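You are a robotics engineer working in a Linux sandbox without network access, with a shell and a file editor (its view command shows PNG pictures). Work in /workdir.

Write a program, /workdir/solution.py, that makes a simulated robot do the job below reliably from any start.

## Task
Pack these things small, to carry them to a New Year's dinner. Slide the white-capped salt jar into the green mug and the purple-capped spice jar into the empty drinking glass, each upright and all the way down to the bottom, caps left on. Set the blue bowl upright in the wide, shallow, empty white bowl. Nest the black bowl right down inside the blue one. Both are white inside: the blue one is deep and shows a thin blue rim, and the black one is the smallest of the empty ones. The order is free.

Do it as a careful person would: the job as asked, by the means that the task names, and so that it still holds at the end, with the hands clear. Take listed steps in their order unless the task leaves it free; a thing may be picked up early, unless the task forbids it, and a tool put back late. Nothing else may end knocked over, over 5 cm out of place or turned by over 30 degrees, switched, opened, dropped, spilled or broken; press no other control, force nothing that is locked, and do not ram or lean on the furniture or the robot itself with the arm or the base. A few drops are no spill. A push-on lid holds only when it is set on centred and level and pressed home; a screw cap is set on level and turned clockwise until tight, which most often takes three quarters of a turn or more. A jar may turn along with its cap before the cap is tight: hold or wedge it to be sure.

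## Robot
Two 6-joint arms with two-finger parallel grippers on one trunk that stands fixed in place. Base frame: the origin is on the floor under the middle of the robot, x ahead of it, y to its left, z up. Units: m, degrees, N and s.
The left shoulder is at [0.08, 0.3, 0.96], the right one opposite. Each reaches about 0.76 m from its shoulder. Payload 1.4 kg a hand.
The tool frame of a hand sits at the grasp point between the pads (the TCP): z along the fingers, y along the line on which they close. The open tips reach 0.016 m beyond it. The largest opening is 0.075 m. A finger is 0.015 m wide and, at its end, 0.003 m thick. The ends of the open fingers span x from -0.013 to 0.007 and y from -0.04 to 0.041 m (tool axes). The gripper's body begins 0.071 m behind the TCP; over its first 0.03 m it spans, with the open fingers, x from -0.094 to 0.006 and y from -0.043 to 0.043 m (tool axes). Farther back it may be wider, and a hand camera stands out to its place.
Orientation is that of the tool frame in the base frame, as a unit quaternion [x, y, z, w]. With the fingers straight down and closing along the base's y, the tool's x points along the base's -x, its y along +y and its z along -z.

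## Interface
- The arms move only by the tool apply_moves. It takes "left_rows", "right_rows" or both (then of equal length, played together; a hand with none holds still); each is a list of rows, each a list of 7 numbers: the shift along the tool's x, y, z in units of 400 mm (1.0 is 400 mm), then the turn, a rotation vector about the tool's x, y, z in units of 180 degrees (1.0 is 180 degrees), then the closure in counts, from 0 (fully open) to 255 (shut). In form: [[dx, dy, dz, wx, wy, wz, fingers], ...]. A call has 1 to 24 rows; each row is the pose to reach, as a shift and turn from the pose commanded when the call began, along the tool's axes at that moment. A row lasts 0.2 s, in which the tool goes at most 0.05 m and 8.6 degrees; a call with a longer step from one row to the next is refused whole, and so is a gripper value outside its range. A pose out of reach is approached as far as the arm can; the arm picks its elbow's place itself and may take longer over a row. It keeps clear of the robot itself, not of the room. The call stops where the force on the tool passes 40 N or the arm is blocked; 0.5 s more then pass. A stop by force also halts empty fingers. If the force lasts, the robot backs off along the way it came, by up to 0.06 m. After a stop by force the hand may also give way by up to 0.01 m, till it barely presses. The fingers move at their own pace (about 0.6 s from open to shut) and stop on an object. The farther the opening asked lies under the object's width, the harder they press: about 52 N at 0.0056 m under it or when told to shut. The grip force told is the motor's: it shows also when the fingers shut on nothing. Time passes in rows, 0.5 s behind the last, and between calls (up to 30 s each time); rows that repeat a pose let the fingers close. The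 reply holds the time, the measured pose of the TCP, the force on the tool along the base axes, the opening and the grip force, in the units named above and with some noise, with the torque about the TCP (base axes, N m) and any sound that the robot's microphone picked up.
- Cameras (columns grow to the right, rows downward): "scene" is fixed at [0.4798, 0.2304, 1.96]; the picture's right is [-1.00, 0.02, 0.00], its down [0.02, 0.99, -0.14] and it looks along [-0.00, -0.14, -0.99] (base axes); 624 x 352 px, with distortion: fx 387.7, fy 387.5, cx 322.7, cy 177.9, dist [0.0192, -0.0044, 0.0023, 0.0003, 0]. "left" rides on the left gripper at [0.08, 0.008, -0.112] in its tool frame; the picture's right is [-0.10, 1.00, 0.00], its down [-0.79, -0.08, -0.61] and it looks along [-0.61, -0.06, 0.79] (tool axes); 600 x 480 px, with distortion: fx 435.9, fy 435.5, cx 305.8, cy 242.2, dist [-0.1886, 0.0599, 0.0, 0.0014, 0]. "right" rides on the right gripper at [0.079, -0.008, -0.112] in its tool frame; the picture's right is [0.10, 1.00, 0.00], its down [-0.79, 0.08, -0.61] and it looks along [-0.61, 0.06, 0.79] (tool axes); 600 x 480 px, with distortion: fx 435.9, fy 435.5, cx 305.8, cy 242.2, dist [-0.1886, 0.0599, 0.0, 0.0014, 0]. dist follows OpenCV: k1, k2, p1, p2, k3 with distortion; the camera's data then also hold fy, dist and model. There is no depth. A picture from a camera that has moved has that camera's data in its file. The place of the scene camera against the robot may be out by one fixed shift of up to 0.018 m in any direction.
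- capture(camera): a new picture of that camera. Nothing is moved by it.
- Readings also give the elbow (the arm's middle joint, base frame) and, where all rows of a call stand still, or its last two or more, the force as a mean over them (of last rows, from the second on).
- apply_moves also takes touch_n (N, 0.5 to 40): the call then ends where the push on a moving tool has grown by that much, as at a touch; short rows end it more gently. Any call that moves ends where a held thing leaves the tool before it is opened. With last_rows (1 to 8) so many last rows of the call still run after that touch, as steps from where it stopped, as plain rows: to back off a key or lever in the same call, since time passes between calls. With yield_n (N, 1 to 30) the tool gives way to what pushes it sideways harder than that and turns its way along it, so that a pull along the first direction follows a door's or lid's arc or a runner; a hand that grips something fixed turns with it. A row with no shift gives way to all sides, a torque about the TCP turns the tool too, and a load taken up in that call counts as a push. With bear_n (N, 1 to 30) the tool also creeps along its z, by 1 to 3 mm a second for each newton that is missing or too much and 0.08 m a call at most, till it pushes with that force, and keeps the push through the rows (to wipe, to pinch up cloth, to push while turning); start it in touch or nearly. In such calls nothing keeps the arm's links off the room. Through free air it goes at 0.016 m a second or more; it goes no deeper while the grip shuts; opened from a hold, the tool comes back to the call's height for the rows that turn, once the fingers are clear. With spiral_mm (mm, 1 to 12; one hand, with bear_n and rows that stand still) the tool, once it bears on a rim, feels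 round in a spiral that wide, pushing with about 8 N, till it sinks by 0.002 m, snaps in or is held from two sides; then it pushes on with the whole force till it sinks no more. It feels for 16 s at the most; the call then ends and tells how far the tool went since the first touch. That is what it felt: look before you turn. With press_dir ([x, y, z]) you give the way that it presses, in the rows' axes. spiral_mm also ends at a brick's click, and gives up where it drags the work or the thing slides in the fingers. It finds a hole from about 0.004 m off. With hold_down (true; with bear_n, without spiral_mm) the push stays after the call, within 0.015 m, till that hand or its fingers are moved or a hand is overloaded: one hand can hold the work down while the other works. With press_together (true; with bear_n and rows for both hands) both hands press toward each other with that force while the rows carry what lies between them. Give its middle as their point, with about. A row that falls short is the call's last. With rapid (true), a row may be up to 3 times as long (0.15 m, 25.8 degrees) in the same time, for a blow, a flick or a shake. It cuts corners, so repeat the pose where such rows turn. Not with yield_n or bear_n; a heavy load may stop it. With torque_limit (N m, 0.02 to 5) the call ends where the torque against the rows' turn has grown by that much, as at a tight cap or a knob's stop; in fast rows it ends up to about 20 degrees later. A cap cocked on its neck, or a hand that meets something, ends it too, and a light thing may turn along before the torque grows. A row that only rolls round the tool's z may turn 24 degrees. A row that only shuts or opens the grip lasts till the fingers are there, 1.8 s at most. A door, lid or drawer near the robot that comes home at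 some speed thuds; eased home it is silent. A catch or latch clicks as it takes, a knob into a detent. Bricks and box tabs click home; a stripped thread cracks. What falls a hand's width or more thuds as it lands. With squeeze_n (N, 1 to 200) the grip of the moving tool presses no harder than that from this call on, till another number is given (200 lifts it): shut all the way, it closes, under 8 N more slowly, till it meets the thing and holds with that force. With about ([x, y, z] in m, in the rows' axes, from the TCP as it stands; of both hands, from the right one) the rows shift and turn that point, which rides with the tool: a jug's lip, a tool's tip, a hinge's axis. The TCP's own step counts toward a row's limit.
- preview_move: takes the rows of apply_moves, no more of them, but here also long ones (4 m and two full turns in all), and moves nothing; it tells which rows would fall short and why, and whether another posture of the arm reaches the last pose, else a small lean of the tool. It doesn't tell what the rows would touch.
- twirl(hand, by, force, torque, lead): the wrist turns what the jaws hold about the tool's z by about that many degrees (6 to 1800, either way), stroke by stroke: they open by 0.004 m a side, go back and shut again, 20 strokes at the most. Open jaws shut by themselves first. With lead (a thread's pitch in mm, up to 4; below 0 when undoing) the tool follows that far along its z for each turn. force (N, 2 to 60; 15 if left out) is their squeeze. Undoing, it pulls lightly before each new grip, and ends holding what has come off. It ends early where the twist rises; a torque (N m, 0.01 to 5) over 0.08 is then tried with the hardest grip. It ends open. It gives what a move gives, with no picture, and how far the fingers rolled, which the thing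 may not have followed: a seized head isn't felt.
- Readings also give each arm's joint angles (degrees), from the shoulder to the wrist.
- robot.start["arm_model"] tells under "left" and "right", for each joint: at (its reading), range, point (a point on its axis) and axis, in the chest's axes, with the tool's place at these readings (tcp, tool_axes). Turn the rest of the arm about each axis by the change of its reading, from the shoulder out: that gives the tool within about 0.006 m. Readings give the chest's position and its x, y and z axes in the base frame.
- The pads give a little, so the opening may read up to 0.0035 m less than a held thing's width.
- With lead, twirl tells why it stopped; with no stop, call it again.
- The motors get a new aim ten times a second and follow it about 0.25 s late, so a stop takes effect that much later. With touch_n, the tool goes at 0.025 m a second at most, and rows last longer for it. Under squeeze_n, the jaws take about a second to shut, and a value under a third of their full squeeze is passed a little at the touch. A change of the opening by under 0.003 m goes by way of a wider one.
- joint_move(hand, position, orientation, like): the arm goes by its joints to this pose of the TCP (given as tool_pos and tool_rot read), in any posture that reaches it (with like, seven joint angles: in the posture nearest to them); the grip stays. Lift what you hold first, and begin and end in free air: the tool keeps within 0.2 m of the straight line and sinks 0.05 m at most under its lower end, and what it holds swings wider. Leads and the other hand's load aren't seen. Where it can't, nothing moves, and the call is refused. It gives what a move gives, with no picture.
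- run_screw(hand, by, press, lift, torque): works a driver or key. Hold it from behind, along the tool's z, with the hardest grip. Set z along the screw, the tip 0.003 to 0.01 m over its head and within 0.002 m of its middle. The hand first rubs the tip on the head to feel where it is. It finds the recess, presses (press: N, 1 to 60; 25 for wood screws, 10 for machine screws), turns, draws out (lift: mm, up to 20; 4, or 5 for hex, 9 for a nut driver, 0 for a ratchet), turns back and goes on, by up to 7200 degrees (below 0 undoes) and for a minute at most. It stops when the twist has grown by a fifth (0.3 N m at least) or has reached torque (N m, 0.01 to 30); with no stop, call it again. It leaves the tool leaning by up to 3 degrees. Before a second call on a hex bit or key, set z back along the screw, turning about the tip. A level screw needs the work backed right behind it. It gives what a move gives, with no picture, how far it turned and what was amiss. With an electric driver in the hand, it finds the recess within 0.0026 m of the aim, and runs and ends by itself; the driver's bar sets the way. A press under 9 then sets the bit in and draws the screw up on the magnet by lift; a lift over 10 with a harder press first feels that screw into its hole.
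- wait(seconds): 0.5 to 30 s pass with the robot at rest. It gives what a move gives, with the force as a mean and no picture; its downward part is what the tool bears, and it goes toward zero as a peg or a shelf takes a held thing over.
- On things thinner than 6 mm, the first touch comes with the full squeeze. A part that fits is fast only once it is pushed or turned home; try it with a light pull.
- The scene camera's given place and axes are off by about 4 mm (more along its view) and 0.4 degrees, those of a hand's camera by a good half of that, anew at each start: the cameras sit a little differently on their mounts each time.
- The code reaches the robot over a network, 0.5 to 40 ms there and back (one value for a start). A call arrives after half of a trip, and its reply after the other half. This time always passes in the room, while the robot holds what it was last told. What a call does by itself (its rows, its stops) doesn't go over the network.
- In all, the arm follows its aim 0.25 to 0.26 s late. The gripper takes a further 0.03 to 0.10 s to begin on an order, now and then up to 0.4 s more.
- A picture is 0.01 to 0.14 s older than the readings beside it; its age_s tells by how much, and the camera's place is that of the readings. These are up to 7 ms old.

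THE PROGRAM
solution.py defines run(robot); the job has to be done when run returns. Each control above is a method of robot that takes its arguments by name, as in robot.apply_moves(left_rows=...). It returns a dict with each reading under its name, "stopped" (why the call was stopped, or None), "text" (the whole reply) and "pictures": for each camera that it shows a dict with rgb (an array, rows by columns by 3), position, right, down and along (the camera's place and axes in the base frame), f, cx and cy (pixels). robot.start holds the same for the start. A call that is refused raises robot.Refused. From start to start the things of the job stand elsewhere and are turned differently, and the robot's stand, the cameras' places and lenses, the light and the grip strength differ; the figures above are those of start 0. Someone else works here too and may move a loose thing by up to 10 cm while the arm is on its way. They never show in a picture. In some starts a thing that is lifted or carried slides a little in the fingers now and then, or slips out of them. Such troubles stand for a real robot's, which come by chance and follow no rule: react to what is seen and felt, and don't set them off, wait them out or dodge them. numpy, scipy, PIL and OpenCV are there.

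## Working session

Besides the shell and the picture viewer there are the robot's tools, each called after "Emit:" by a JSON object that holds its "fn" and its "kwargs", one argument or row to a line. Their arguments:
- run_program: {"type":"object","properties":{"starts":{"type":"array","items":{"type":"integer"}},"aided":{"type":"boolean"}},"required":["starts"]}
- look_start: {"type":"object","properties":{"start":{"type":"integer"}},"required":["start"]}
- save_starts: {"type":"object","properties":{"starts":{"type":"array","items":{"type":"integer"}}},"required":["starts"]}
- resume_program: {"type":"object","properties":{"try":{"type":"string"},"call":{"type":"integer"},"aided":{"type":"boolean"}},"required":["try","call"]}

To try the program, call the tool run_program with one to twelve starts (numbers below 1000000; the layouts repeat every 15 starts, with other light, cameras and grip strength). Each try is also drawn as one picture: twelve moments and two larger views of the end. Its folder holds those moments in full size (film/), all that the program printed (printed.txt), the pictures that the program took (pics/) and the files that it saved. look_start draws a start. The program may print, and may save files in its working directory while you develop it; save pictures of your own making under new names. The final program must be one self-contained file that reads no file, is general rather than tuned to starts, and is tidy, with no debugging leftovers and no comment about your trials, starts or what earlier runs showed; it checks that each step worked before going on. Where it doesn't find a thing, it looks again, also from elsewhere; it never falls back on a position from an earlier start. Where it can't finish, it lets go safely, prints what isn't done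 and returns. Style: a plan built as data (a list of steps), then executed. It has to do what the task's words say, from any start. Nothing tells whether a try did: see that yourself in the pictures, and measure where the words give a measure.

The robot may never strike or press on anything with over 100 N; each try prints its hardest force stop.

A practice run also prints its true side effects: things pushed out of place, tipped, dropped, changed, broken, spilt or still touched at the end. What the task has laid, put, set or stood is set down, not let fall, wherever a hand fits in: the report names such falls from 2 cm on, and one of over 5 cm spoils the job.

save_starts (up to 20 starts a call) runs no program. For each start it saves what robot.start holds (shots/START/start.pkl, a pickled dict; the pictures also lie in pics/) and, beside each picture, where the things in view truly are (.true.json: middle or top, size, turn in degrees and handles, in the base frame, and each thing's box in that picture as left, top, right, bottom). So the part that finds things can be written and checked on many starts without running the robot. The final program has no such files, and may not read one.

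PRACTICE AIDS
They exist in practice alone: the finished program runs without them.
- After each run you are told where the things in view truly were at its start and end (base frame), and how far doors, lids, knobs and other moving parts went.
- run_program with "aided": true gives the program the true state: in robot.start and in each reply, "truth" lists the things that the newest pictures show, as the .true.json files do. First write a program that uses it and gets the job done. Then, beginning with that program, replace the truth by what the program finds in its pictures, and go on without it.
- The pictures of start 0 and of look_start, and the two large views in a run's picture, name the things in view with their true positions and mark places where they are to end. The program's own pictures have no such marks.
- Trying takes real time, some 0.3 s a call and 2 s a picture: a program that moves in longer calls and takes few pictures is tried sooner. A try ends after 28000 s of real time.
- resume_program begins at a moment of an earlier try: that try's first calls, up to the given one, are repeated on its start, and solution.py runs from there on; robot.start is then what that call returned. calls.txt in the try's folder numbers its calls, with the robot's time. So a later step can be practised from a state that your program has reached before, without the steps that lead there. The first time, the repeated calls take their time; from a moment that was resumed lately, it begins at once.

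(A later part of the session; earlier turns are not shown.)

```bash
cd /workdir; ls; ls src dev; wc -l src/*.py
```

```text
__pycache__
dev
pics
runs
shots
solution.py
src
start0
view
dev:
__pycache__
build.py
cal1.py
cal2.py
cases.py
common.py
d1.py
d2.py
e1.py
e2.py
e3.py
e4.py
ed.py
fake.py
fake2.py
feas.py
feas2.py
final_v1.py
final_v2.py
final_v3.py
fing.py
force_fine.py
force_regrip.py
force_right.py
harness.py
hooks.py
kin.py
mont.py
mv0.py
peek.py
prof.py
replay.py
resume.json
resume.py
s.sh
src_bak1
src_bak2
src_bak3
src_bak4
src_bak5
src_bak6
src_bak7
t_14.py
t_a4.py
t_a5.py
t_again.py
t_again2.py
t_again3.py
t_block.py
t_block2.py
t_block3.py
t_dangle.py
t_det.py
t_edge.py
t_fing.py
t_fold.py
t_gap.py
t_glass.py
t_glass2.py
t_held.py
t_hide.py
t_hollow.py
t_imp.py
t_imp0.py
t_lay.py
t_lost.py
t_lost0.py
t_lost2.py
t_lying.py
t_mc.py
t_mc2.py
t_mc3.py
t_mem.py
t_moved.py
t_pep.py
t_plan.py
t_play.py
t_pull.py
t_pull2.py
t_roll.py
t_route.py
t_sag.py
t_salt.py
t_score.py
t_slide.py
t_slip.py
t_stop.py
t_track.py
t_truth.py
vis0.py
x1.py
x2.py
x3.py
x4.py
x5.py
x6.py
x7.py

src:
p1_base.py
p2_vision.py
p3_hand.py
p4_room.py
p5_plan.py
p6_job.py
   213 src/p1_base.py
   617 src/p2_vision.py
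   270 src/p3_hand.py
   305 src/p4_room.py
   307 src/p5_plan.py
   403 src/p6_job.py
  2115 total
```

```bash
cd /workdir; cat src/p1_base.py src/p3_hand.py
```

```text
"""Packs two jars into a mug and a glass, and nests three bowls.

Every thing of the job is a solid of revolution. The program finds them by
their rims and outlines, calibrates both arms and the scene camera against
them, and then works through PLAN. Each step is planned against reach and
clearance, steered by fresh pictures, and checked before the next one begins.
Units are metres and radians, unless a name or docstring says degrees.
"""
from collections import namedtuple
from contextlib import contextmanager, suppress
from copy import copy
from functools import cached_property, lru_cache, partial
from itertools import product
from operator import attrgetter, itemgetter

import cv2
import numpy as np
from scipy.linalg import block_diag
from scipy.spatial.transform import Rotation

COUNTER = 0.914
UP = np.array([0.0, 0.0, 1.0])
FULL_OPENING = 0.075


class Trouble(Exception):
    """A step can't go on as it was planned."""


# What ends a step: a trouble, or a picture or pose from which nothing can be reckoned.
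SETBACKS = (Trouble, ValueError, IndexError)


# ---------------------------------------------------------------- geometry

def unit(v):
    return v / (np.linalg.norm(v, axis=-1, keepdims=True) + 1e-12)


def dot(a, b):
    return (a * b).sum(-1)


def turn(rotvec):
    return Rotation.from_rotvec(rotvec).as_matrix()


def turn_between(r_from, r_to):
    """The rotation vector, in base axes, that takes r_from to r_to."""
    return Rotation.from_matrix(r_to @ np.swapaxes(r_from, -1, -2)).as_rotvec()


def turn_onto(a, b):
    """The shortest rotation that takes the direction a to b."""
    normal = np.cross(a, b)
    return turn(unit(normal) * np.arctan2(np.linalg.norm(normal, axis=-1), dot(a, b))[..., None])


def level(heading):
    """The level direction with this heading."""
    heading = np.asarray(heading, float)
    return np.stack([np.cos(heading), np.sin(heading), 0 * heading], -1)


def heading_of(v):
    return np.arctan2(v[..., 1], v[..., 0])


def flat(v):
    return v * [1, 1, 0]


def tool_axes(heading, pitch, roll=0.0):
    """Tool axes with the fingers pitched from straight down toward a heading."""
    angles = np.stack(np.broadcast_arrays(heading, np.pi - pitch, roll), -1)
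    return Rotation.from_euler("ZYZ", angles).as_matrix()


def axes_of(*columns):
    u, _, vt = np.linalg.svd(np.array(columns, float).T)
    return u @ vt


def swing(point, origins, axes):
    """The twists at a point, as columns, of turns about axes (rows) through origins."""
    return np.vstack([np.cross(axes, point - origins).T, np.transpose(axes)])


def slide(axes):
    """The twists, as columns, of shifts along axes (rows)."""
    return np.vstack([np.transpose(axes), np.zeros((3, len(axes)))])


class Pose(namedtuple("Pose", "p R")):
    """A place and its axes (columns of R), or a whole row of them."""

    def to_base(self, points):
        return self.p[..., None, :] + points @ np.swapaxes(self.R, -1, -2)

    def times(self, other):
        return Pose(self.p + (self.R @ other.p[..., None])[..., 0], self.R @ other.R)

    def inverse(self):
        return Pose(-self.p @ self.R, self.R.T)

    def shifted(self, shift):
        return Pose(self.p + shift, self.R)

    def twisted(self, twist):
        """Shifted by twist[:3] and turned on the spot by twist[3:]."""
        return Pose(self.p + twist[..., :3], turn(twist[..., 3:]) @ self.R)

    def turned_about(self, point, rotation):
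        return Pose(point + rotation @ (self.p - point), rotation @ self.R)

    def twist_to(self, other):
        return np.concatenate([other.p - self.p, turn_between(self.R, other.R)], -1)

    def near(self, other, within):
        """Whether the other pose is within this distance, and turned by less than ten times as much."""
        twist = self.twist_to(other)
        return np.linalg.norm(twist[:3]) < within and np.linalg.norm(twist[3:]) < 10 * within

    def at(self, index):
        return Pose(self.p[index], self.R[index])


def row_of(poses):
    """Joins single poses and rows of poses into one row."""
    return Pose(np.concatenate([np.reshape(pose.p, (-1, 3)) for pose in poses]),
                np.concatenate([np.reshape(pose.R, (-1, 3, 3)) for pose in poses]))


def straight(poses, step=0.012, angle=np.radians(4)):
    """A closely spaced row of poses along straight legs through the given ones."""
    legs = [poses[0]]
    for a, b in zip(poses, poses[1:]):
        twist = a.twist_to(b)
        count = int(max(np.linalg.norm(twist[:3]) / step, np.linalg.norm(twist[3:]) / angle)) + 1
        legs.append(a.twisted(np.linspace(0, 1, count + 1)[1:, None] * twist))
    return row_of(legs)


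class Chain:
    """Closed-form kinematics of one arm, with its lengths taken from the arm model.

    The joints are heading, shoulder (from upright), elbow bend, wrist bend,
    side bend and roll.
    """

    def __init__(self, model, chest):
        point = np.array(model["point"]) + chest
        roll_axis = unit(np.array(model["axis"][6]))
        crossing = point[6] + roll_axis * dot(point[5] - point[6], roll_axis)
        tool = Pose(np.array(model["tcp"]) + chest, axes_of(*model["tool_axes"]))
        self.base = np.r_[point[0, :2], point[1, 2]]
        self.offset = np.linalg.norm(point[1] - self.base)
        self.upper = np.linalg.norm(point[3] - point[1])
        self.fore = np.linalg.norm(point[4] - point[3])
        self.link = np.linalg.norm(crossing - point[4])
        self.crossing = (crossing - tool.p) @ tool.R
        real = [0, 1, 3, 4, 5, 6]
        span = np.radians(np.array(model["range"])[real] - np.array(model["at"])[real, None])
        self.limits = self.joints(tool)[0][:, None] + span
        self.limits[0] = np.radians([-120, 120])

    def joints(self, pose, bend=0.0):
        """The joint angles for a pose, and how far the arm could stretch beyond it.

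        The elbow keeps at least this bend, even if the tool falls short for it.
        """
        crossing = pose.p + pose.R @ self.crossing
        heading = heading_of(crossing - self.base)
        out, left = level(heading), level(heading + np.pi / 2)
        z = pose.R[..., 2]
        side = np.arcsin(np.clip(dot(z, left), -1, 1))
        slope = np.arctan2(dot(z, out), z[..., 2]) % (2 * np.pi)
        link = np.sin(slope)[..., None] * out + np.cos(slope)[..., None] * UP
        wrist = crossing - self.link * link - self.base
        ahead, above = dot(wrist, out) - self.offset, wrist[..., 2]
        stretch = np.hypot(ahead, above)
        cosine = (stretch**2 - self.upper**2 - self.fore**2) / (2 * self.upper * self.fore)
        elbow = np.arccos(np.clip(cosine, -1, np.cos(bend)))
        shoulder = np.arctan2(ahead, above) - np.arctan2(
            self.fore * np.sin(elbow), self.upper + self.fore * np.cos(elbow))
        x = np.cross(left, link)
        roll = np.arctan2(dot(pose.R[..., 0], np.cross(z, x)), dot(pose.R[..., 0], x))
        angles = np.stack([heading, shoulder, elbow, slope - shoulder - elbow, side, roll], -1)
        return angles, self.upper + self.fore - stretch

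    def place(self, angles):
        """The tool's pose, and a point on each joint's axis with that axis."""
        out, left = level(angles[..., 0]), level(angles[..., 0] + np.pi / 2)
        slopes = np.cumsum(angles[..., 1:4], -1)
        points = [self.base + 0 * out, self.base + self.offset * out]
        for index, length in enumerate((self.upper, self.fore, self.link)):
            slope = slopes[..., index, None]
            link = np.sin(slope) * out + np.cos(slope) * UP
            points.append(points[-1] + length * link)
        side, roll = angles[..., 4, None], angles[..., 5, None]
        z = np.cos(side) * link + np.sin(side) * left
        unrolled = np.cross(left, link)
        x = np.cos(roll) * unrolled + np.sin(roll) * np.cross(z, unrolled)
        R = np.stack([x, np.cross(z, x), z], -1)
        axes = np.stack([UP + 0 * out, left, left, left, -unrolled, z], -2)
        return Pose(points[-1] - R @ self.crossing, R), np.stack(points + points[-1:], -2), axes

    def spare(self, pose, offsets):
        """What is left of the reach and the joints' ranges, in metres; below 0 is out of reach."""
        angles, stretch = self.joints(pose)
        angles = angles - offsets
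        room = np.minimum(angles - self.limits[:, 0], self.limits[:, 1] - angles)
        return np.minimum(stretch, 0.15 * room.min(-1))


# ------------------------------------------------------------------- hands

def along_lines(corners, spacing):
    """Evenly spaced rows between one corner and the next; the first three columns are places."""
    corners = np.array(corners, float)
    return np.vstack([np.linspace(a, b, int(np.linalg.norm(b[:3] - a[:3]) / spacing) + 2)
                      for a, b in zip(corners, corners[1:])])


# A finger's edges from tip to root, as (x, distance behind the pad's face, z) in tool axes.
FINGER_FRONT = [(.007, 0, .016), (.007, 0, -.06)]
FINGER_OUTSIDE = [(.007, .0024, .016), (.007, .007, -.011), (.007, .0237, -.052)]
FINGER_BACK = [(-.005, 0, .016), (-.05, .003, -.029), (-.08, .003, -.06)]

# The rest of a hand, as lines of balls (x, y, z, radius) in tool axes.
HAND_LINES = [
    [(.085, -.006, -.118, .015), (.085, .006, -.118, .015)],
    [(.07, 0, -.115, .008), (.01, 0, -.115, .008)],
    [(.004, -.045, -.073, .002), (.004, .045, -.073, .002), (-.092, .045, -.073, .002),
     (-.092, -.045, -.073, .002), (.004, -.045, -.073, .002), (.004, -.05, -.1, .002),
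     (.004, .05, -.1, .002), (-.092, .05, -.1, .002), (-.092, -.05, -.1, .002)],
    [(-.043, 0, -.12, .036), (-.043, 0, -.24, .04)],
]
LINK_RADIUS = 0.042
# How far friction lets each joint trail its command, to either side.
PLAY = np.radians([0.2, 0.5, 0.35, 0.35, 0.3, 0.2])
# How far each joint gives way under a kilogram at a lever of a metre.
GIVE = np.array([0.0, 0.14, 0.17, 1.2, 1.2, 1.2])
CUBE = np.array([(x, y, z) for x in (-1, 1) for y in (-1, 1) for z in (-1, 1)])

# How far the fingers reach down a cap or a bowl's wall, the range of openings that a good grip has,
# an opening that frees the thing, one with which to take it out of a container, and its mass in kg.
Grasp = namedtuple("Grasp", "depth widths release narrow mass")
GRASPS = {
    "blue": Grasp(.029, (.0025, .02), .04, .06, .42),
    "black": Grasp(.018, (.0015, .008), .013, .026, .29),
    "salt": Grasp(.013, (.046, .058), .06, .07, .13),
    "spice": Grasp(.015, (.032, .044), .046, .06, .07),
}


def finger_edge(corners, opening, side):
    return np.array(corners) * [1, side, 1] + [0, side * opening / 2, 0]


def finger_points(opening, side, spacing):
    return np.vstack([along_lines(finger_edge(corners, opening, side), spacing)
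                      for corners in (FINGER_FRONT, FINGER_OUTSIDE, FINGER_BACK)])


def both_fingers(opening, spacing):
    return np.vstack([finger_points(opening, side, spacing) for side in (1, -1)])


class Fingers:
    """The outline of a hand's own open fingers, in tool axes."""

    pose = Pose(np.zeros(3), np.eye(3))

    def samples(self, view):
        for side in (1, -1):
            for corners, inward in ((FINGER_OUTSIDE, -side), (FINGER_BACK[:2], side)):
                line = finger_edge(corners, FULL_OPENING, side)
                for a, b in zip(line, line[1:]):
                    points = a + np.linspace(0.15, 0.85, 20)[:, None] * (b - a)
                    yield Samples(DARK, points, unit(b - a) + 0 * points, [0, inward, 0] + 0 * points)


def eased(count):
    """Shares of a way, one for each row, that begin and end gently."""
    steps = np.minimum(np.minimum(np.arange(count) + 1, count - np.arange(count)), 3)
    return np.cumsum(steps) / steps.sum()


class Hand:
    """One arm with its gripper and camera.

    Its poses are real ones. They differ from the readings by errors: six joint offsets, a shift
    of the arm's base, and a shift and a turn of the hand. The joints are soft: they trail their
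    command by lead, through friction, and by sag, through load.
    """

    def __init__(self, robot, side):
        self.robot, self.side = robot, side
        self.outward = 1 if side == "left" else -1
        self.chain = Chain(robot.start["arm_model"][side], np.array(robot.start["chest position"]))
        self.errors = np.zeros(15)
        self.note(robot.start)
        self.mount = self.reading.inverse().times(View(robot.start["pictures"][side]).pose)
        self.lead = self.sag = self.empty_sag = np.zeros(6)
        self.closure = 0
        # The held thing, its pose in tool axes, and the look of a jar when it was taken.
        self.held = self.grip = self.imprint = None
        # The poses by which the hand gets out of a narrow place.
        self.way_out = []

    def note(self, reply):
        self.reading = Pose(np.array(reply[self.side + "_tool_pos"]),
                            Rotation.from_quat(reply[self.side + "_tool_rot"]).as_matrix())
        self.opening = reply[self.side + "_grip_width"]

    def pose_at(self, angles):
        """The real pose at which the joints read these angles."""
        pose = self.chain.place(angles + self.errors[:6])[0]
        return pose.shifted(self.errors[6:9]).times(Pose(self.errors[9:12], turn(self.errors[12:])))

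    def real(self, reading):
        return self.pose_at(self.chain.joints(reading)[0])

    def on_chain(self, pose):
        """A real pose without the errors of base and hand."""
        return pose.shifted(-self.errors[6:9]).times(Pose(self.errors[9:12], turn(self.errors[12:])).inverse())

    def angles(self, pose, bend=0.0):
        """What the joints read at a real pose."""
        return self.chain.joints(self.on_chain(pose), bend)[0] - self.errors[:6]

    def path_by_joints(self, goal):
        start, end = self.angles(self.pose), self.angles(goal)
        return self.pose_at(np.linspace(start, end, int(np.abs(end - start).max() / 0.03) + 21))

    def spare(self, poses):
        """What is left of the arm's reach at these poses."""
        return self.chain.spare(self.on_chain(poses), self.errors[:6])

    def strain(self, poses, thing, hold):
        """How far from the hand its command must be, at the worst of some poses, to bear a thing by this hold."""
        angles = self.angles(poses)
        _, points, axes = self.chain.place(angles + self.errors[:6])
        middles = poses.times(hold.inverse()).to_base(thing.height / 2 * UP[None])
        sag = GIVE * GRASPS[thing.name].mass * np.cross(axes, middles - points)[..., 2]
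        return np.linalg.norm(self.chain.place(angles + sag)[0].p - poses.p, axis=-1).max()

    def reaches(self, path):
        """Whether the arm can follow a close row of poses without a jump of its joints."""
        steps = np.diff(self.angles(path), axis=0)
        return np.abs(steps).max() < 0.6 and self.spare(path).min() > min(0, self.spare(self.pose) - 0.001)

    @property
    def pose(self):
        return self.real(self.reading)

    @property
    def dangles(self):
        """Whether a held bowl has swung down, so that the pads no longer lie along its wall."""
        return bool(self.held) and not self.held.is_jar and abs(self.grip.R[1, 2]) > 0.92

    def error_slopes(self, reading):
        """How the camera's pose at this reading changes with each of the errors."""
        pose, points, axes = self.chain.place(self.chain.joints(reading)[0] + self.errors[:6])
        camera = pose.times(self.mount).p
        return np.hstack([swing(camera, points, axes), slide(np.eye(3)),
                          slide(pose.R.T), swing(camera, pose.p, pose.R.T)])

    def bearing(self, point):
        return heading_of(point - self.chain.base)

    def drawn_back(self):
        """A pose a little above the present one and nearer to the shoulder."""
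        return self.pose.shifted(0.035 * UP - 0.015 * level(self.bearing(self.pose.p)))

    def balls(self, poses):
        """Centres and radii of balls that stand for hand and forearm, without the fingers."""
        hand = np.vstack([along_lines(line, 0.03) for line in HAND_LINES])
        joints = self.chain.place(self.chain.joints(poses)[0])[1]
        forearm = [joints[..., 3, :] + share * (joints[..., 2, :] - joints[..., 3, :]) for share in (0, 0.25)]
        return (np.concatenate([poses.to_base(hand[:, :3]), np.stack(forearm, -2)], -2),
                np.r_[hand[:, 3], [LINK_RADIUS] * len(forearm)])

    def cover(self, view, own=False):
        """Leaves out of a view what this arm covers; own tells that it is the hand's own view."""
        pose = self.pose
        for side in (1, -1):
            view.hide(pose.to_base(finger_points(self.opening, side, 0.01)), 6 if own else 2)
        if own:
            view.free[int(0.76 * len(view.free)):] = 0
            return
        lines = [along_lines(line, 1.0) for line in HAND_LINES]
        parts = [(pose.to_base(line[:, :3]), line[:, 3].max() + 0.004) for line in lines]
        _, joints, axes = self.chain.place(self.chain.joints(pose)[0])
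        parts += [(joints[index:index + 2], LINK_RADIUS) for index in range(4)]
        parts.append((joints[4:5] + 0.055 * axes[4], 0.035))
        for centres, radius in parts:
            view.hide((centres[:, None] + radius * CUBE).reshape(-1, 3), 2)

    def play(self, rows, **options):
        """Sends rows of (shift, turn) in the tool's axes.

        A stop puts the command where the arm is, and a loaded arm then sinks below that.
        """
        rows = [[*(row[:3] / 0.4), *(row[3:] / np.pi), self.closure] for row in rows]
        try:
            reply = self.robot.apply_moves(**{self.side + "_rows": rows}, **options)
        except self.robot.Refused as refusal:
            raise Trouble(f"the {self.side} arm's move was refused: {refusal}") from refusal
        before = self.chain.joints(self.reading)[0]
        self.note(reply)
        stop, thing = reply["stopped"], self.held
        if thing:
            thing.pose = self.pose.times(self.grip)
            if self.opening < GRASPS[thing.name].widths[0] or "left the tool" in str(stop):
                stop = f"the {thing.shape.label} has slipped out"
                thing.pose, self.held = Pose(flat(thing.foot) + COUNTER * UP, np.eye(3)), None
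        if stop:
            sunk = (before - self.chain.joints(self.reading)[0]) * bool(self.held)
            self.lead, self.sag = np.zeros(6), np.clip(sunk, np.minimum(self.sag, 0), np.maximum(self.sag, 0))
            self.way_out = self.way_out or [self.drawn_back()]
            raise Trouble(f"{self.side} arm: {stop}")

    def commands(self, path, sag):
        """The poses to command for a path, along which the joints' sag changes to this one."""
        angles = self.angles(row_of([self.pose, path.at(slice(1, None))]))
        leads = [self.lead]
        for step in np.diff(angles, axis=0):
            leads.append(np.clip(leads[-1] + 4 * step, -PLAY, PLAY))
        return self.chain.place(angles + leads + np.linspace(self.sag, sag, len(angles)))[0]

    def follow(self, path, speed, unloading=False):
        """Goes along a close row of poses, which begins where the hand is, at about this speed.

        When unloading, the arm ceases on the way to bear its load.
        """
        if not self.reaches(path):
            raise Trouble(f"the {self.side} arm doesn't reach")
        sag = self.empty_sag if unloading else self.sag
        aims = self.commands(path, sag)
        twists = aims.at(slice(-1)).twist_to(aims.at(slice(1, None)))
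        rows = np.maximum(np.linalg.norm(twists[:, :3], axis=1) / 0.2 / speed,
                          np.linalg.norm(twists[:, 3:], axis=1) / np.radians(min(7.5, 1 + 35 * speed)))
        marks = np.r_[0, np.cumsum(rows + 1e-6)]
        calls = int(marks[-1] / 21) + 1
        start = aims.at(0)
        for part in range(calls):
            length = marks[-1] / calls
            places = np.interp(length * (part + eased(int(length) + 3)), marks, np.arange(len(marks)))
            index = np.minimum(places.astype(int), len(twists) - 1)
            poses = aims.at(index).twisted((places - index)[:, None] * twists[index])
            shifts = start.twist_to(poses)
            self.play(np.hstack([shifts[:, :3] @ start.R, shifts[:, 3:] @ start.R]))
            start = poses.at(-1)
        trail = self.chain.joints(start)[0] - self.chain.joints(self.reading)[0]
        self.lead = np.clip(trail - sag, -PLAY, PLAY)
        self.sag = trail - self.lead

    def through(self, *poses, speed=0.06, unloading=False):
        self.follow(straight([self.pose, *poses]), speed, unloading)

    def settle(self, goal, within=0.0025):
        """Goes to a goal in free air, and corrects for the soft joints."""
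        for _ in range(3):
            if not self.pose.near(goal, within):
                self.through(goal)

    def set_down(self, goal):
        """Lowers what the hand holds onto a support, and takes the strain out of the arm."""
        self.through(goal.shifted(-0.005 * UP), speed=0.025, unloading=True)
        self.through(self.pose, speed=0.025, unloading=True)

    def back_out(self):
        """Leaves a narrow place by the way it came."""
        poses, self.way_out = self.way_out, []
        if poses:
            self.through(*poses, speed=0.05)
            self.settle(poses[-1], 0.006)

    def set_opening(self, opening, **options):
        self.closure = float(np.clip(255 * (1 - opening / FULL_OPENING), 0, 255))
        self.play(np.zeros((2, 6)), **options)
```

```bash
cd /workdir; cat src/p6_job.py
```

```text
# ------------------------------------------------------------------ skills

CARRYING_SPEED = 0.12
FREE_SPEED = 0.2
# How far a lifted thing may turn in the fingers and still be safe to carry.
MOST_DROOP = np.radians(12)


def rise(hand):
    """Brings a hand up from in front of the counter, keeping back from its edge."""
    back = hand.pose.shifted([-0.03, 0, 0.02])
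    hand.through(back, back.shifted(0.115 * UP), speed=FREE_SPEED)
    place = np.array([0.33, hand.pose.p[1], 1.16])
    hand.follow(hand.path_by_joints(Pose(place, tool_axes(hand.bearing(place), np.radians(32)))), FREE_SPEED)


def parking(hand):
    """A pose beside the counter's working area, out of the scene camera's way."""
    return Pose(np.array([0.22, 0.46 * hand.outward, 1.16]), tool_axes(hand.outward * np.pi / 4, np.pi / 4))


def travel(room, hand, goal, gap=0.035):
    hand.follow(route(room, hand, goal, gap), CARRYING_SPEED if hand.held else FREE_SPEED)


def park(room, hand):
    if not hand.pose.near(parking(hand), 0.04):
        travel(room, hand, parking(hand))


def step_back(room, hand):
    """Brings a hand out of a narrow place after a trouble, and parks it if it is empty."""
    for _ in range(4):
        try:
            if not hand.held:
                hand.set_opening(min(hand.opening + 0.015, FULL_OPENING))
            hand.back_out()
            if not hand.held:
                park(room, hand)
                hand.set_opening(FULL_OPENING)
            return
        except SETBACKS:
            hand.way_out = [hand.drawn_back()]
    raise Trouble(f"the {hand.side} arm doesn't get free")


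@contextmanager
def guarded(room, hand):
    """Ends what the hand does at a setback, and has it step back."""
    try:
        yield
    except SETBACKS as setback:
        print(setback)
        step_back(room, hand)


def go_to_view(room, hand, point, pitch, roll=0, swerve=0):
    """Brings a hand to where its camera sees the point, with angles in degrees; tells whether it could."""
    pose = viewpoint(room, hand, point, *np.radians([pitch, hand.outward * roll, hand.outward * swerve]))
    if pose:
        with guarded(room, hand):
            travel(room, hand, pose)
            hand.play(np.zeros((2, 6)))
            return True
    return False


# What each hand looks at to find its errors: the nearest of some things, with pitch, roll and swerve.
SURVEY = [(("blue", "black"), 25, 0, 0), (("white",), 30, 80, 0), (("salt", "spice"), 50, 0, 20),
          (("mug",), 55, 0, -20), (("white",), 30, -80, 0), (("white",), 40, 0, 0)]


def survey(room):
    """Takes pictures of the things with both hands."""
    shots = []
    for hand in room.hands:
        for names, *angles in SURVEY:
            things = [room.things[name] for name in names if name in room.things] or room.things.values()
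            thing = min(things, key=lambda thing: np.linalg.norm(thing.foot - hand.chain.base))
            if go_to_view(room, hand, thing.middle, *angles):
                shots.append(room.shoot(hand))
        step_back(room, hand)
    return shots


def get_ready(room):
    """Finds the things, and the errors of arms and cameras."""
    for hand in room.hands:
        rise(hand)
        hand.follow(hand.path_by_joints(parking(hand)), FREE_SPEED)
    for _ in range(3):
        room.find_things()
        if not room.unseen:
            break
    if len(room.things) < 3:
        raise Trouble("too few of the things are in view")
    room.calibrate(survey(room))


def lookouts(room, name):
    """Points to look at, with pitch, roll and swerve: a thing's likeliest place, and then the whole counter."""
    for angles in [(40 if SHAPES[name].floor else 48, 0, 0), (30, 0, 30), (30, 0, -30)] * (name in room.things):
        yield room.things[name].middle, *angles
    for aside in (0.0, 0.3, -0.3):
        yield np.array([0.6, aside, COUNTER + 0.04]), 35, 0, 0


def seek(room, name):
    """Looks for a thing from above and through the hands' cameras till its pose is sure."""
    above = room.shoot().view
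    for point, *angles in lookouts(room, name):
        for hand in sorted(room.hands, key=lambda hand: np.linalg.norm(point - hand.chain.base)):
            if name in room.unseen and go_to_view(room, hand, point, *angles):
                room.look(hand)
                room.find_again(name, [above, room.views[1]], point)
                step_back(room, hand)


def watch(room, hand, thing):
    """Looks, and gives up the plan if anything has moved or slid, or the watched thing isn't at its place."""
    moved = room.look(hand, thing)
    if hand.dangles:
        raise Trouble(f"the {hand.held.shape.label} has swung down in the fingers")
    for name in moved:
        raise Trouble(f"the {SHAPES[name].label} has moved")
    if thing and thing.name in room.unseen:
        room.find_again(thing.name, room.views, thing.foot)
        raise Trouble(f"the {thing.shape.label} isn't at its place")


def line_up(room, hand, watched, plan):
    """Brings the hand to the top of a way down that is planned anew after each look; returns the way."""
    path = route(room, hand, plan().poses.at(0), 0.02)
    far = np.flatnonzero(np.linalg.norm(path.p - path.p[-1], axis=1) > 0.1)
    if len(far) > 5:
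        hand.follow(path.at(slice(far[-1] + 1)), CARRYING_SPEED if hand.held else FREE_SPEED)
        watch(room, hand, watched)
    for looks in range(4):
        way = plan(staying=looks > 0)
        if way.merit < TIGHT / 3:
            raise Trouble(f"the {hand.side} hand has no room")
        if looks and hand.pose.near(way.poses.at(0), 0.005):
            break
        if not hand.pose.near(way.poses.at(0), 0.02):
            travel(room, hand, way.poses.at(0), 0.02)
        hand.settle(way.poses.at(0), 0.004)
        watch(room, hand, watched)
    return way.poses


def descend(hand, poses):
    """Goes down through poses in short steps, and gives up where the hand is held back."""
    steps = straight([hand.pose, *poses], 0.022, np.radians(8))
    for index in range(1, len(steps.p)):
        hand.way_out.insert(0, steps.at(index - 1))
        for _ in range(2):
            hand.through(steps.at(index), speed=0.04)
            if hand.pose.p[2] < steps.p[index, 2] + 0.011:
                break
        else:
            raise Trouble(f"the {hand.side} hand is held back on its way down")


def pick(room, hand, thing, hold):
    """Takes hold of a thing and lifts it a little; puts it back if it has slid in the fingers."""
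    container = room.container_of(thing)
    way = line_up(room, hand, thing, partial(way_down, room, hand, hold, thing, container, True))
    relative = thing.pose.inverse().times(way.at(3))
    hand.set_opening(picking_opening(thing, container))
    descend(hand, [way.at(2)])
    watch(room, hand, thing)
    grasp = thing.pose.times(relative).shifted(thing.grip_rise * thing.axis)
    descend(hand, [grasp])
    hand.settle(grasp, 0.003)
    watch(room, hand, thing)
    grip = room.views[-1].pose.times(hand.mount.inverse()).inverse().times(thing.pose)
    if thing.is_jar:
        hand.imprint = Imprint(room.views[-1], thing)
        grip = between_pads(grip)
    hand.empty_sag = hand.sag
    hand.set_opening(0.0, squeeze_n=50)
    low, high = GRASPS[thing.name].widths
    if not low < hand.opening < high:
        thing.grip_rise = min(thing.grip_rise + 0.002, 0.004) if hand.opening >= high else 0.0
        raise Trouble(f"the fingers haven't taken the {thing.shape.label} well")
    hand.held, hand.grip, before = thing, grip, copy(thing)
    hand.way_out = [way.at(2), way.at(1)] + [way.at(0)] * bool(container)
    hand.back_out()
    room.look(hand)
    if np.linalg.norm(turn_between(grip.R, hand.grip.R)) > MOST_DROOP and not before.has_fallen:
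        print(f"the {thing.shape.label} has slid in the fingers")
        place(room, hand, before, container)


def between_pads(grip):
    """A jar's pose in tool axes once the closing fingers have centred it."""
    axis = grip.R[:, 2]
    gripped = grip.p - axis * dot(axis, grip.p)
    return grip.turned_about(gripped, turn_onto(axis, unit(axis * [1, 0, 1]))).shifted(gripped * [0, -1, 0])


def let_go(hand):
    """Opens the fingers just enough, and draws them off the thing."""
    thing, dangled, hand.held = hand.held, hand.dangles, None
    hand.set_opening(GRASPS[thing.name].release)
    if not thing.is_jar:
        outward, slope = unit(flat(hand.pose.p - thing.foot)), np.pi / 2 if dangled else wall_slope(thing)
        along_the_pads = np.cos(slope) * UP + np.sin(slope) * outward
        hand.way_out = [hand.pose.shifted(0.045 * along_the_pads - 0.002 * outward)]
    hand.back_out()
    hand.set_opening(FULL_OPENING)


def roll_down(room, hand):
    """Stands a bowl that dangles from the fingers on a good spot of the counter nearby."""
    bowl, options = hand.held, []
    for spot, share in product(room.free_spots(bowl), (1.0, 0.8, 0.6)):
        way = rolling_way(room, hand, spot, share)
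        cost = 0.01 * (np.linalg.norm(spot - bowl.foot) + 1 - share)
        options += [(min(way.merit, ENOUGH) - cost, way.poses, spot)] * bool(way.merit > TIGHT)
    if not options:
        raise Trouble(f"there is no place for the {bowl.shape.label}")
    _, way, spot = max(options, key=itemgetter(0))
    travel(room, hand, way.at(0), 0.015)
    hand.settle(way.at(0), 0.004)
    hand.through(*map(way.at, range(1, len(way.p))), speed=0.04, unloading=True)
    hand.through(hand.pose, speed=0.025, unloading=True)
    bowl.pose = Pose(spot, np.eye(3))
    let_go(hand)


def place(room, hand, rest, container):
    """Sets the held thing down in a container, or else on the counter in the pose of rest."""
    thing = hand.held

    def plan(staying=False):
        if container:
            rest.pose = Pose(floor_of(container), np.eye(3))
        elif not room.is_free(rest):
            raise Trouble(f"the place for the {thing.shape.label} is taken")
        return way_down(room, hand, hand.grip.inverse(), rest, container, staying=staying)

    if gaps_at(room, hand, hand.pose) < 0:
        hand.through(hand.drawn_back())
    if hand.dangles:
        return roll_down(room, hand)
    way = line_up(room, hand, container and (room.container_of(container) or container), plan)
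    descend(hand, [way.at(1), way.at(2), way.at(3).shifted(0.012 * UP)])
    hand.set_down(way.at(3))
    thing.pose = Pose(flat(thing.foot) + rest.foot[2] * UP, rest.pose.R)
    let_go(hand)


def put_aside(room, hand):
    """Sets the held thing down on the free spot that the hand reaches best."""
    rests = [Thing.standing(hand.held.name, spot) for spot in room.free_spots(hand.held)]
    if rests:
        place(room, hand, max(rests, key=lambda rest: way_down(room, hand, hand.grip.inverse(), rest).merit), None)


def give_up(room, hand):
    """Lowers the held thing onto whatever is under it, and lets it go."""
    thing, start = hand.held, hand.pose
    height = thing.pose.to_base(thing.skin())[:, 2].min() - COUNTER
    with suppress(Trouble):
        hand.play(np.linspace(0, 1, 9)[1:, None] * np.r_[-height * start.R[2], 0, 0, 0], touch_n=8)
    hand.way_out = [start]
    if hand.held:
        let_go(hand)


def transfer(room, thing, move):
    """Makes a move, and ends with the hand empty and parked whatever comes of it."""
    hand = move.hand
    with guarded(room, hand):
        pick(room, hand, thing, move.hold)
    to_goal = partial(place, rest=move.rest, container=move.container)
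    for action in [to_goal] * 3 + [put_aside] * 2 + [give_up]:
        if hand.held:
            with guarded(room, hand):
                action(room, hand)
    room.unseen.add(thing.name)
    step_back(room, hand)


def tip_back(room, bowl, hand, axes):
    """Tips a bowl that lies on its side back onto its foot, with these tool axes."""
    with guarded(room, hand):
        way = line_up(room, hand, bowl, lambda staying=False: tipping_way(room, hand, bowl, axes))
        hand.set_opening(0.004)
        descend(hand, [way.at(1)])
        hand.settle(way.at(1))
        hand.way_out = [way.at(3)]
        hand.through(way.at(2), speed=0.03)
        bowl.pose = righted(bowl).pose
    room.unseen.add(bowl.name)
    step_back(room, hand)


def draw_by_brim(hand, way):
    """Comes down a pulling way, pinches the white bowl's brim, draws it along and lets it go."""
    hand.set_opening(BRIM_OPENING)
    descend(hand, [way.at(1)])
    hand.settle(way.at(1))
    hand.way_out = [way.at(4), way.at(5)]
    hand.settle(way.at(2))
    hand.empty_sag = hand.sag
    hand.set_opening(0.0, squeeze_n=30)
    hand.through(way.at(3), speed=0.025)
    hand.settle(way.at(3), 0.004)
    hand.through(hand.pose, speed=0.025, unloading=True)
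    hand.set_opening(BRIM_OPENING)


def pull(room, hand, axes):
    """Pulls the white bowl a little along the counter, with these tool axes, and sees how far it has come."""
    bowl = room.things["white"]
    with guarded(room, hand):
        way = line_up(room, hand, bowl, lambda staying=False: pulling_way(room, hand, bowl, axes))
        before = bowl.foot
        with guarded(room, hand):
            draw_by_brim(hand, way)
            bowl.pose = bowl.pose.shifted(way.p[3] - way.p[2])
        room.unseen.add(bowl.name)
        step_back(room, hand)
        seek(room, bowl.name)
        room.leeway -= np.linalg.norm(bowl.foot - before)


# ----------------------------------------------------------------- the job

# A step puts a thing into a container; it may have to wait for another step.
Step = namedtuple("Step", "thing container after")
BLUE_IN_WHITE = Step("blue", "white", None)
PLAN = [
    Step("spice", "glass", None),
    BLUE_IN_WHITE,
    Step("black", "blue", BLUE_IN_WHITE),
    Step("salt", "mug", None),
]
PASSES = 3
ATTEMPTS = 5


def things_of(room, step):
    """The step's thing and container, which are sought if need be; None for one that isn't found."""
    for name in (step.container, step.thing):
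        if name in room.unseen:
            seek(room, name)
    return [None if name in room.unseen else room.things[name] for name in (step.thing, step.container)]


def is_done(room, step):
    thing, container = things_of(room, step)
    return bool(thing and container and room.container_of(thing) is container
                and thing.tilt < np.radians(8) and thing.foot[2] < floor_of(container)[2] + 0.008)


def carry_out(room, step):
    """Works at a step till it is done, or no way is left."""
    for _ in range(ATTEMPTS):
        if is_done(room, step) or {step.thing, step.container} & room.unseen:
            return
        thing, container = things_of(room, step)
        if set(room.contents(container)) - {thing}:
            return
        move = next_move(room, thing, container)
        if move.merit >= TIGHT:
            transfer(room, thing, move)
            room.look()
        elif grip := helpful_tip(room, thing):
            tip_back(room, thing, *grip)
        elif grip := helpful_pull(room, thing, container):
            pull(room, *grip)
        else:
            return


def withdraw(room):
    """Lets go of whatever is still held, and takes that hand out of the way."""
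    for hand in room.hands:
        if hand.held:
            with suppress(*SETBACKS):
                give_up(room, hand)
                step_back(room, hand)


def run(robot):
    room = Room(robot)
    open_steps = PLAN
    try:
        get_ready(room)
        for step in PLAN * PASSES:
            if not step.after or is_done(room, step.after):
                carry_out(room, step)
        open_steps = [step for step in PLAN if not is_done(room, step)]
    except SETBACKS as setback:
        print(f"Giving up: {setback}")
        withdraw(room)
    for step in open_steps:
        print(f"Not done: the {SHAPES[step.thing].label} isn't seen in the {SHAPES[step.container].label}.")
```

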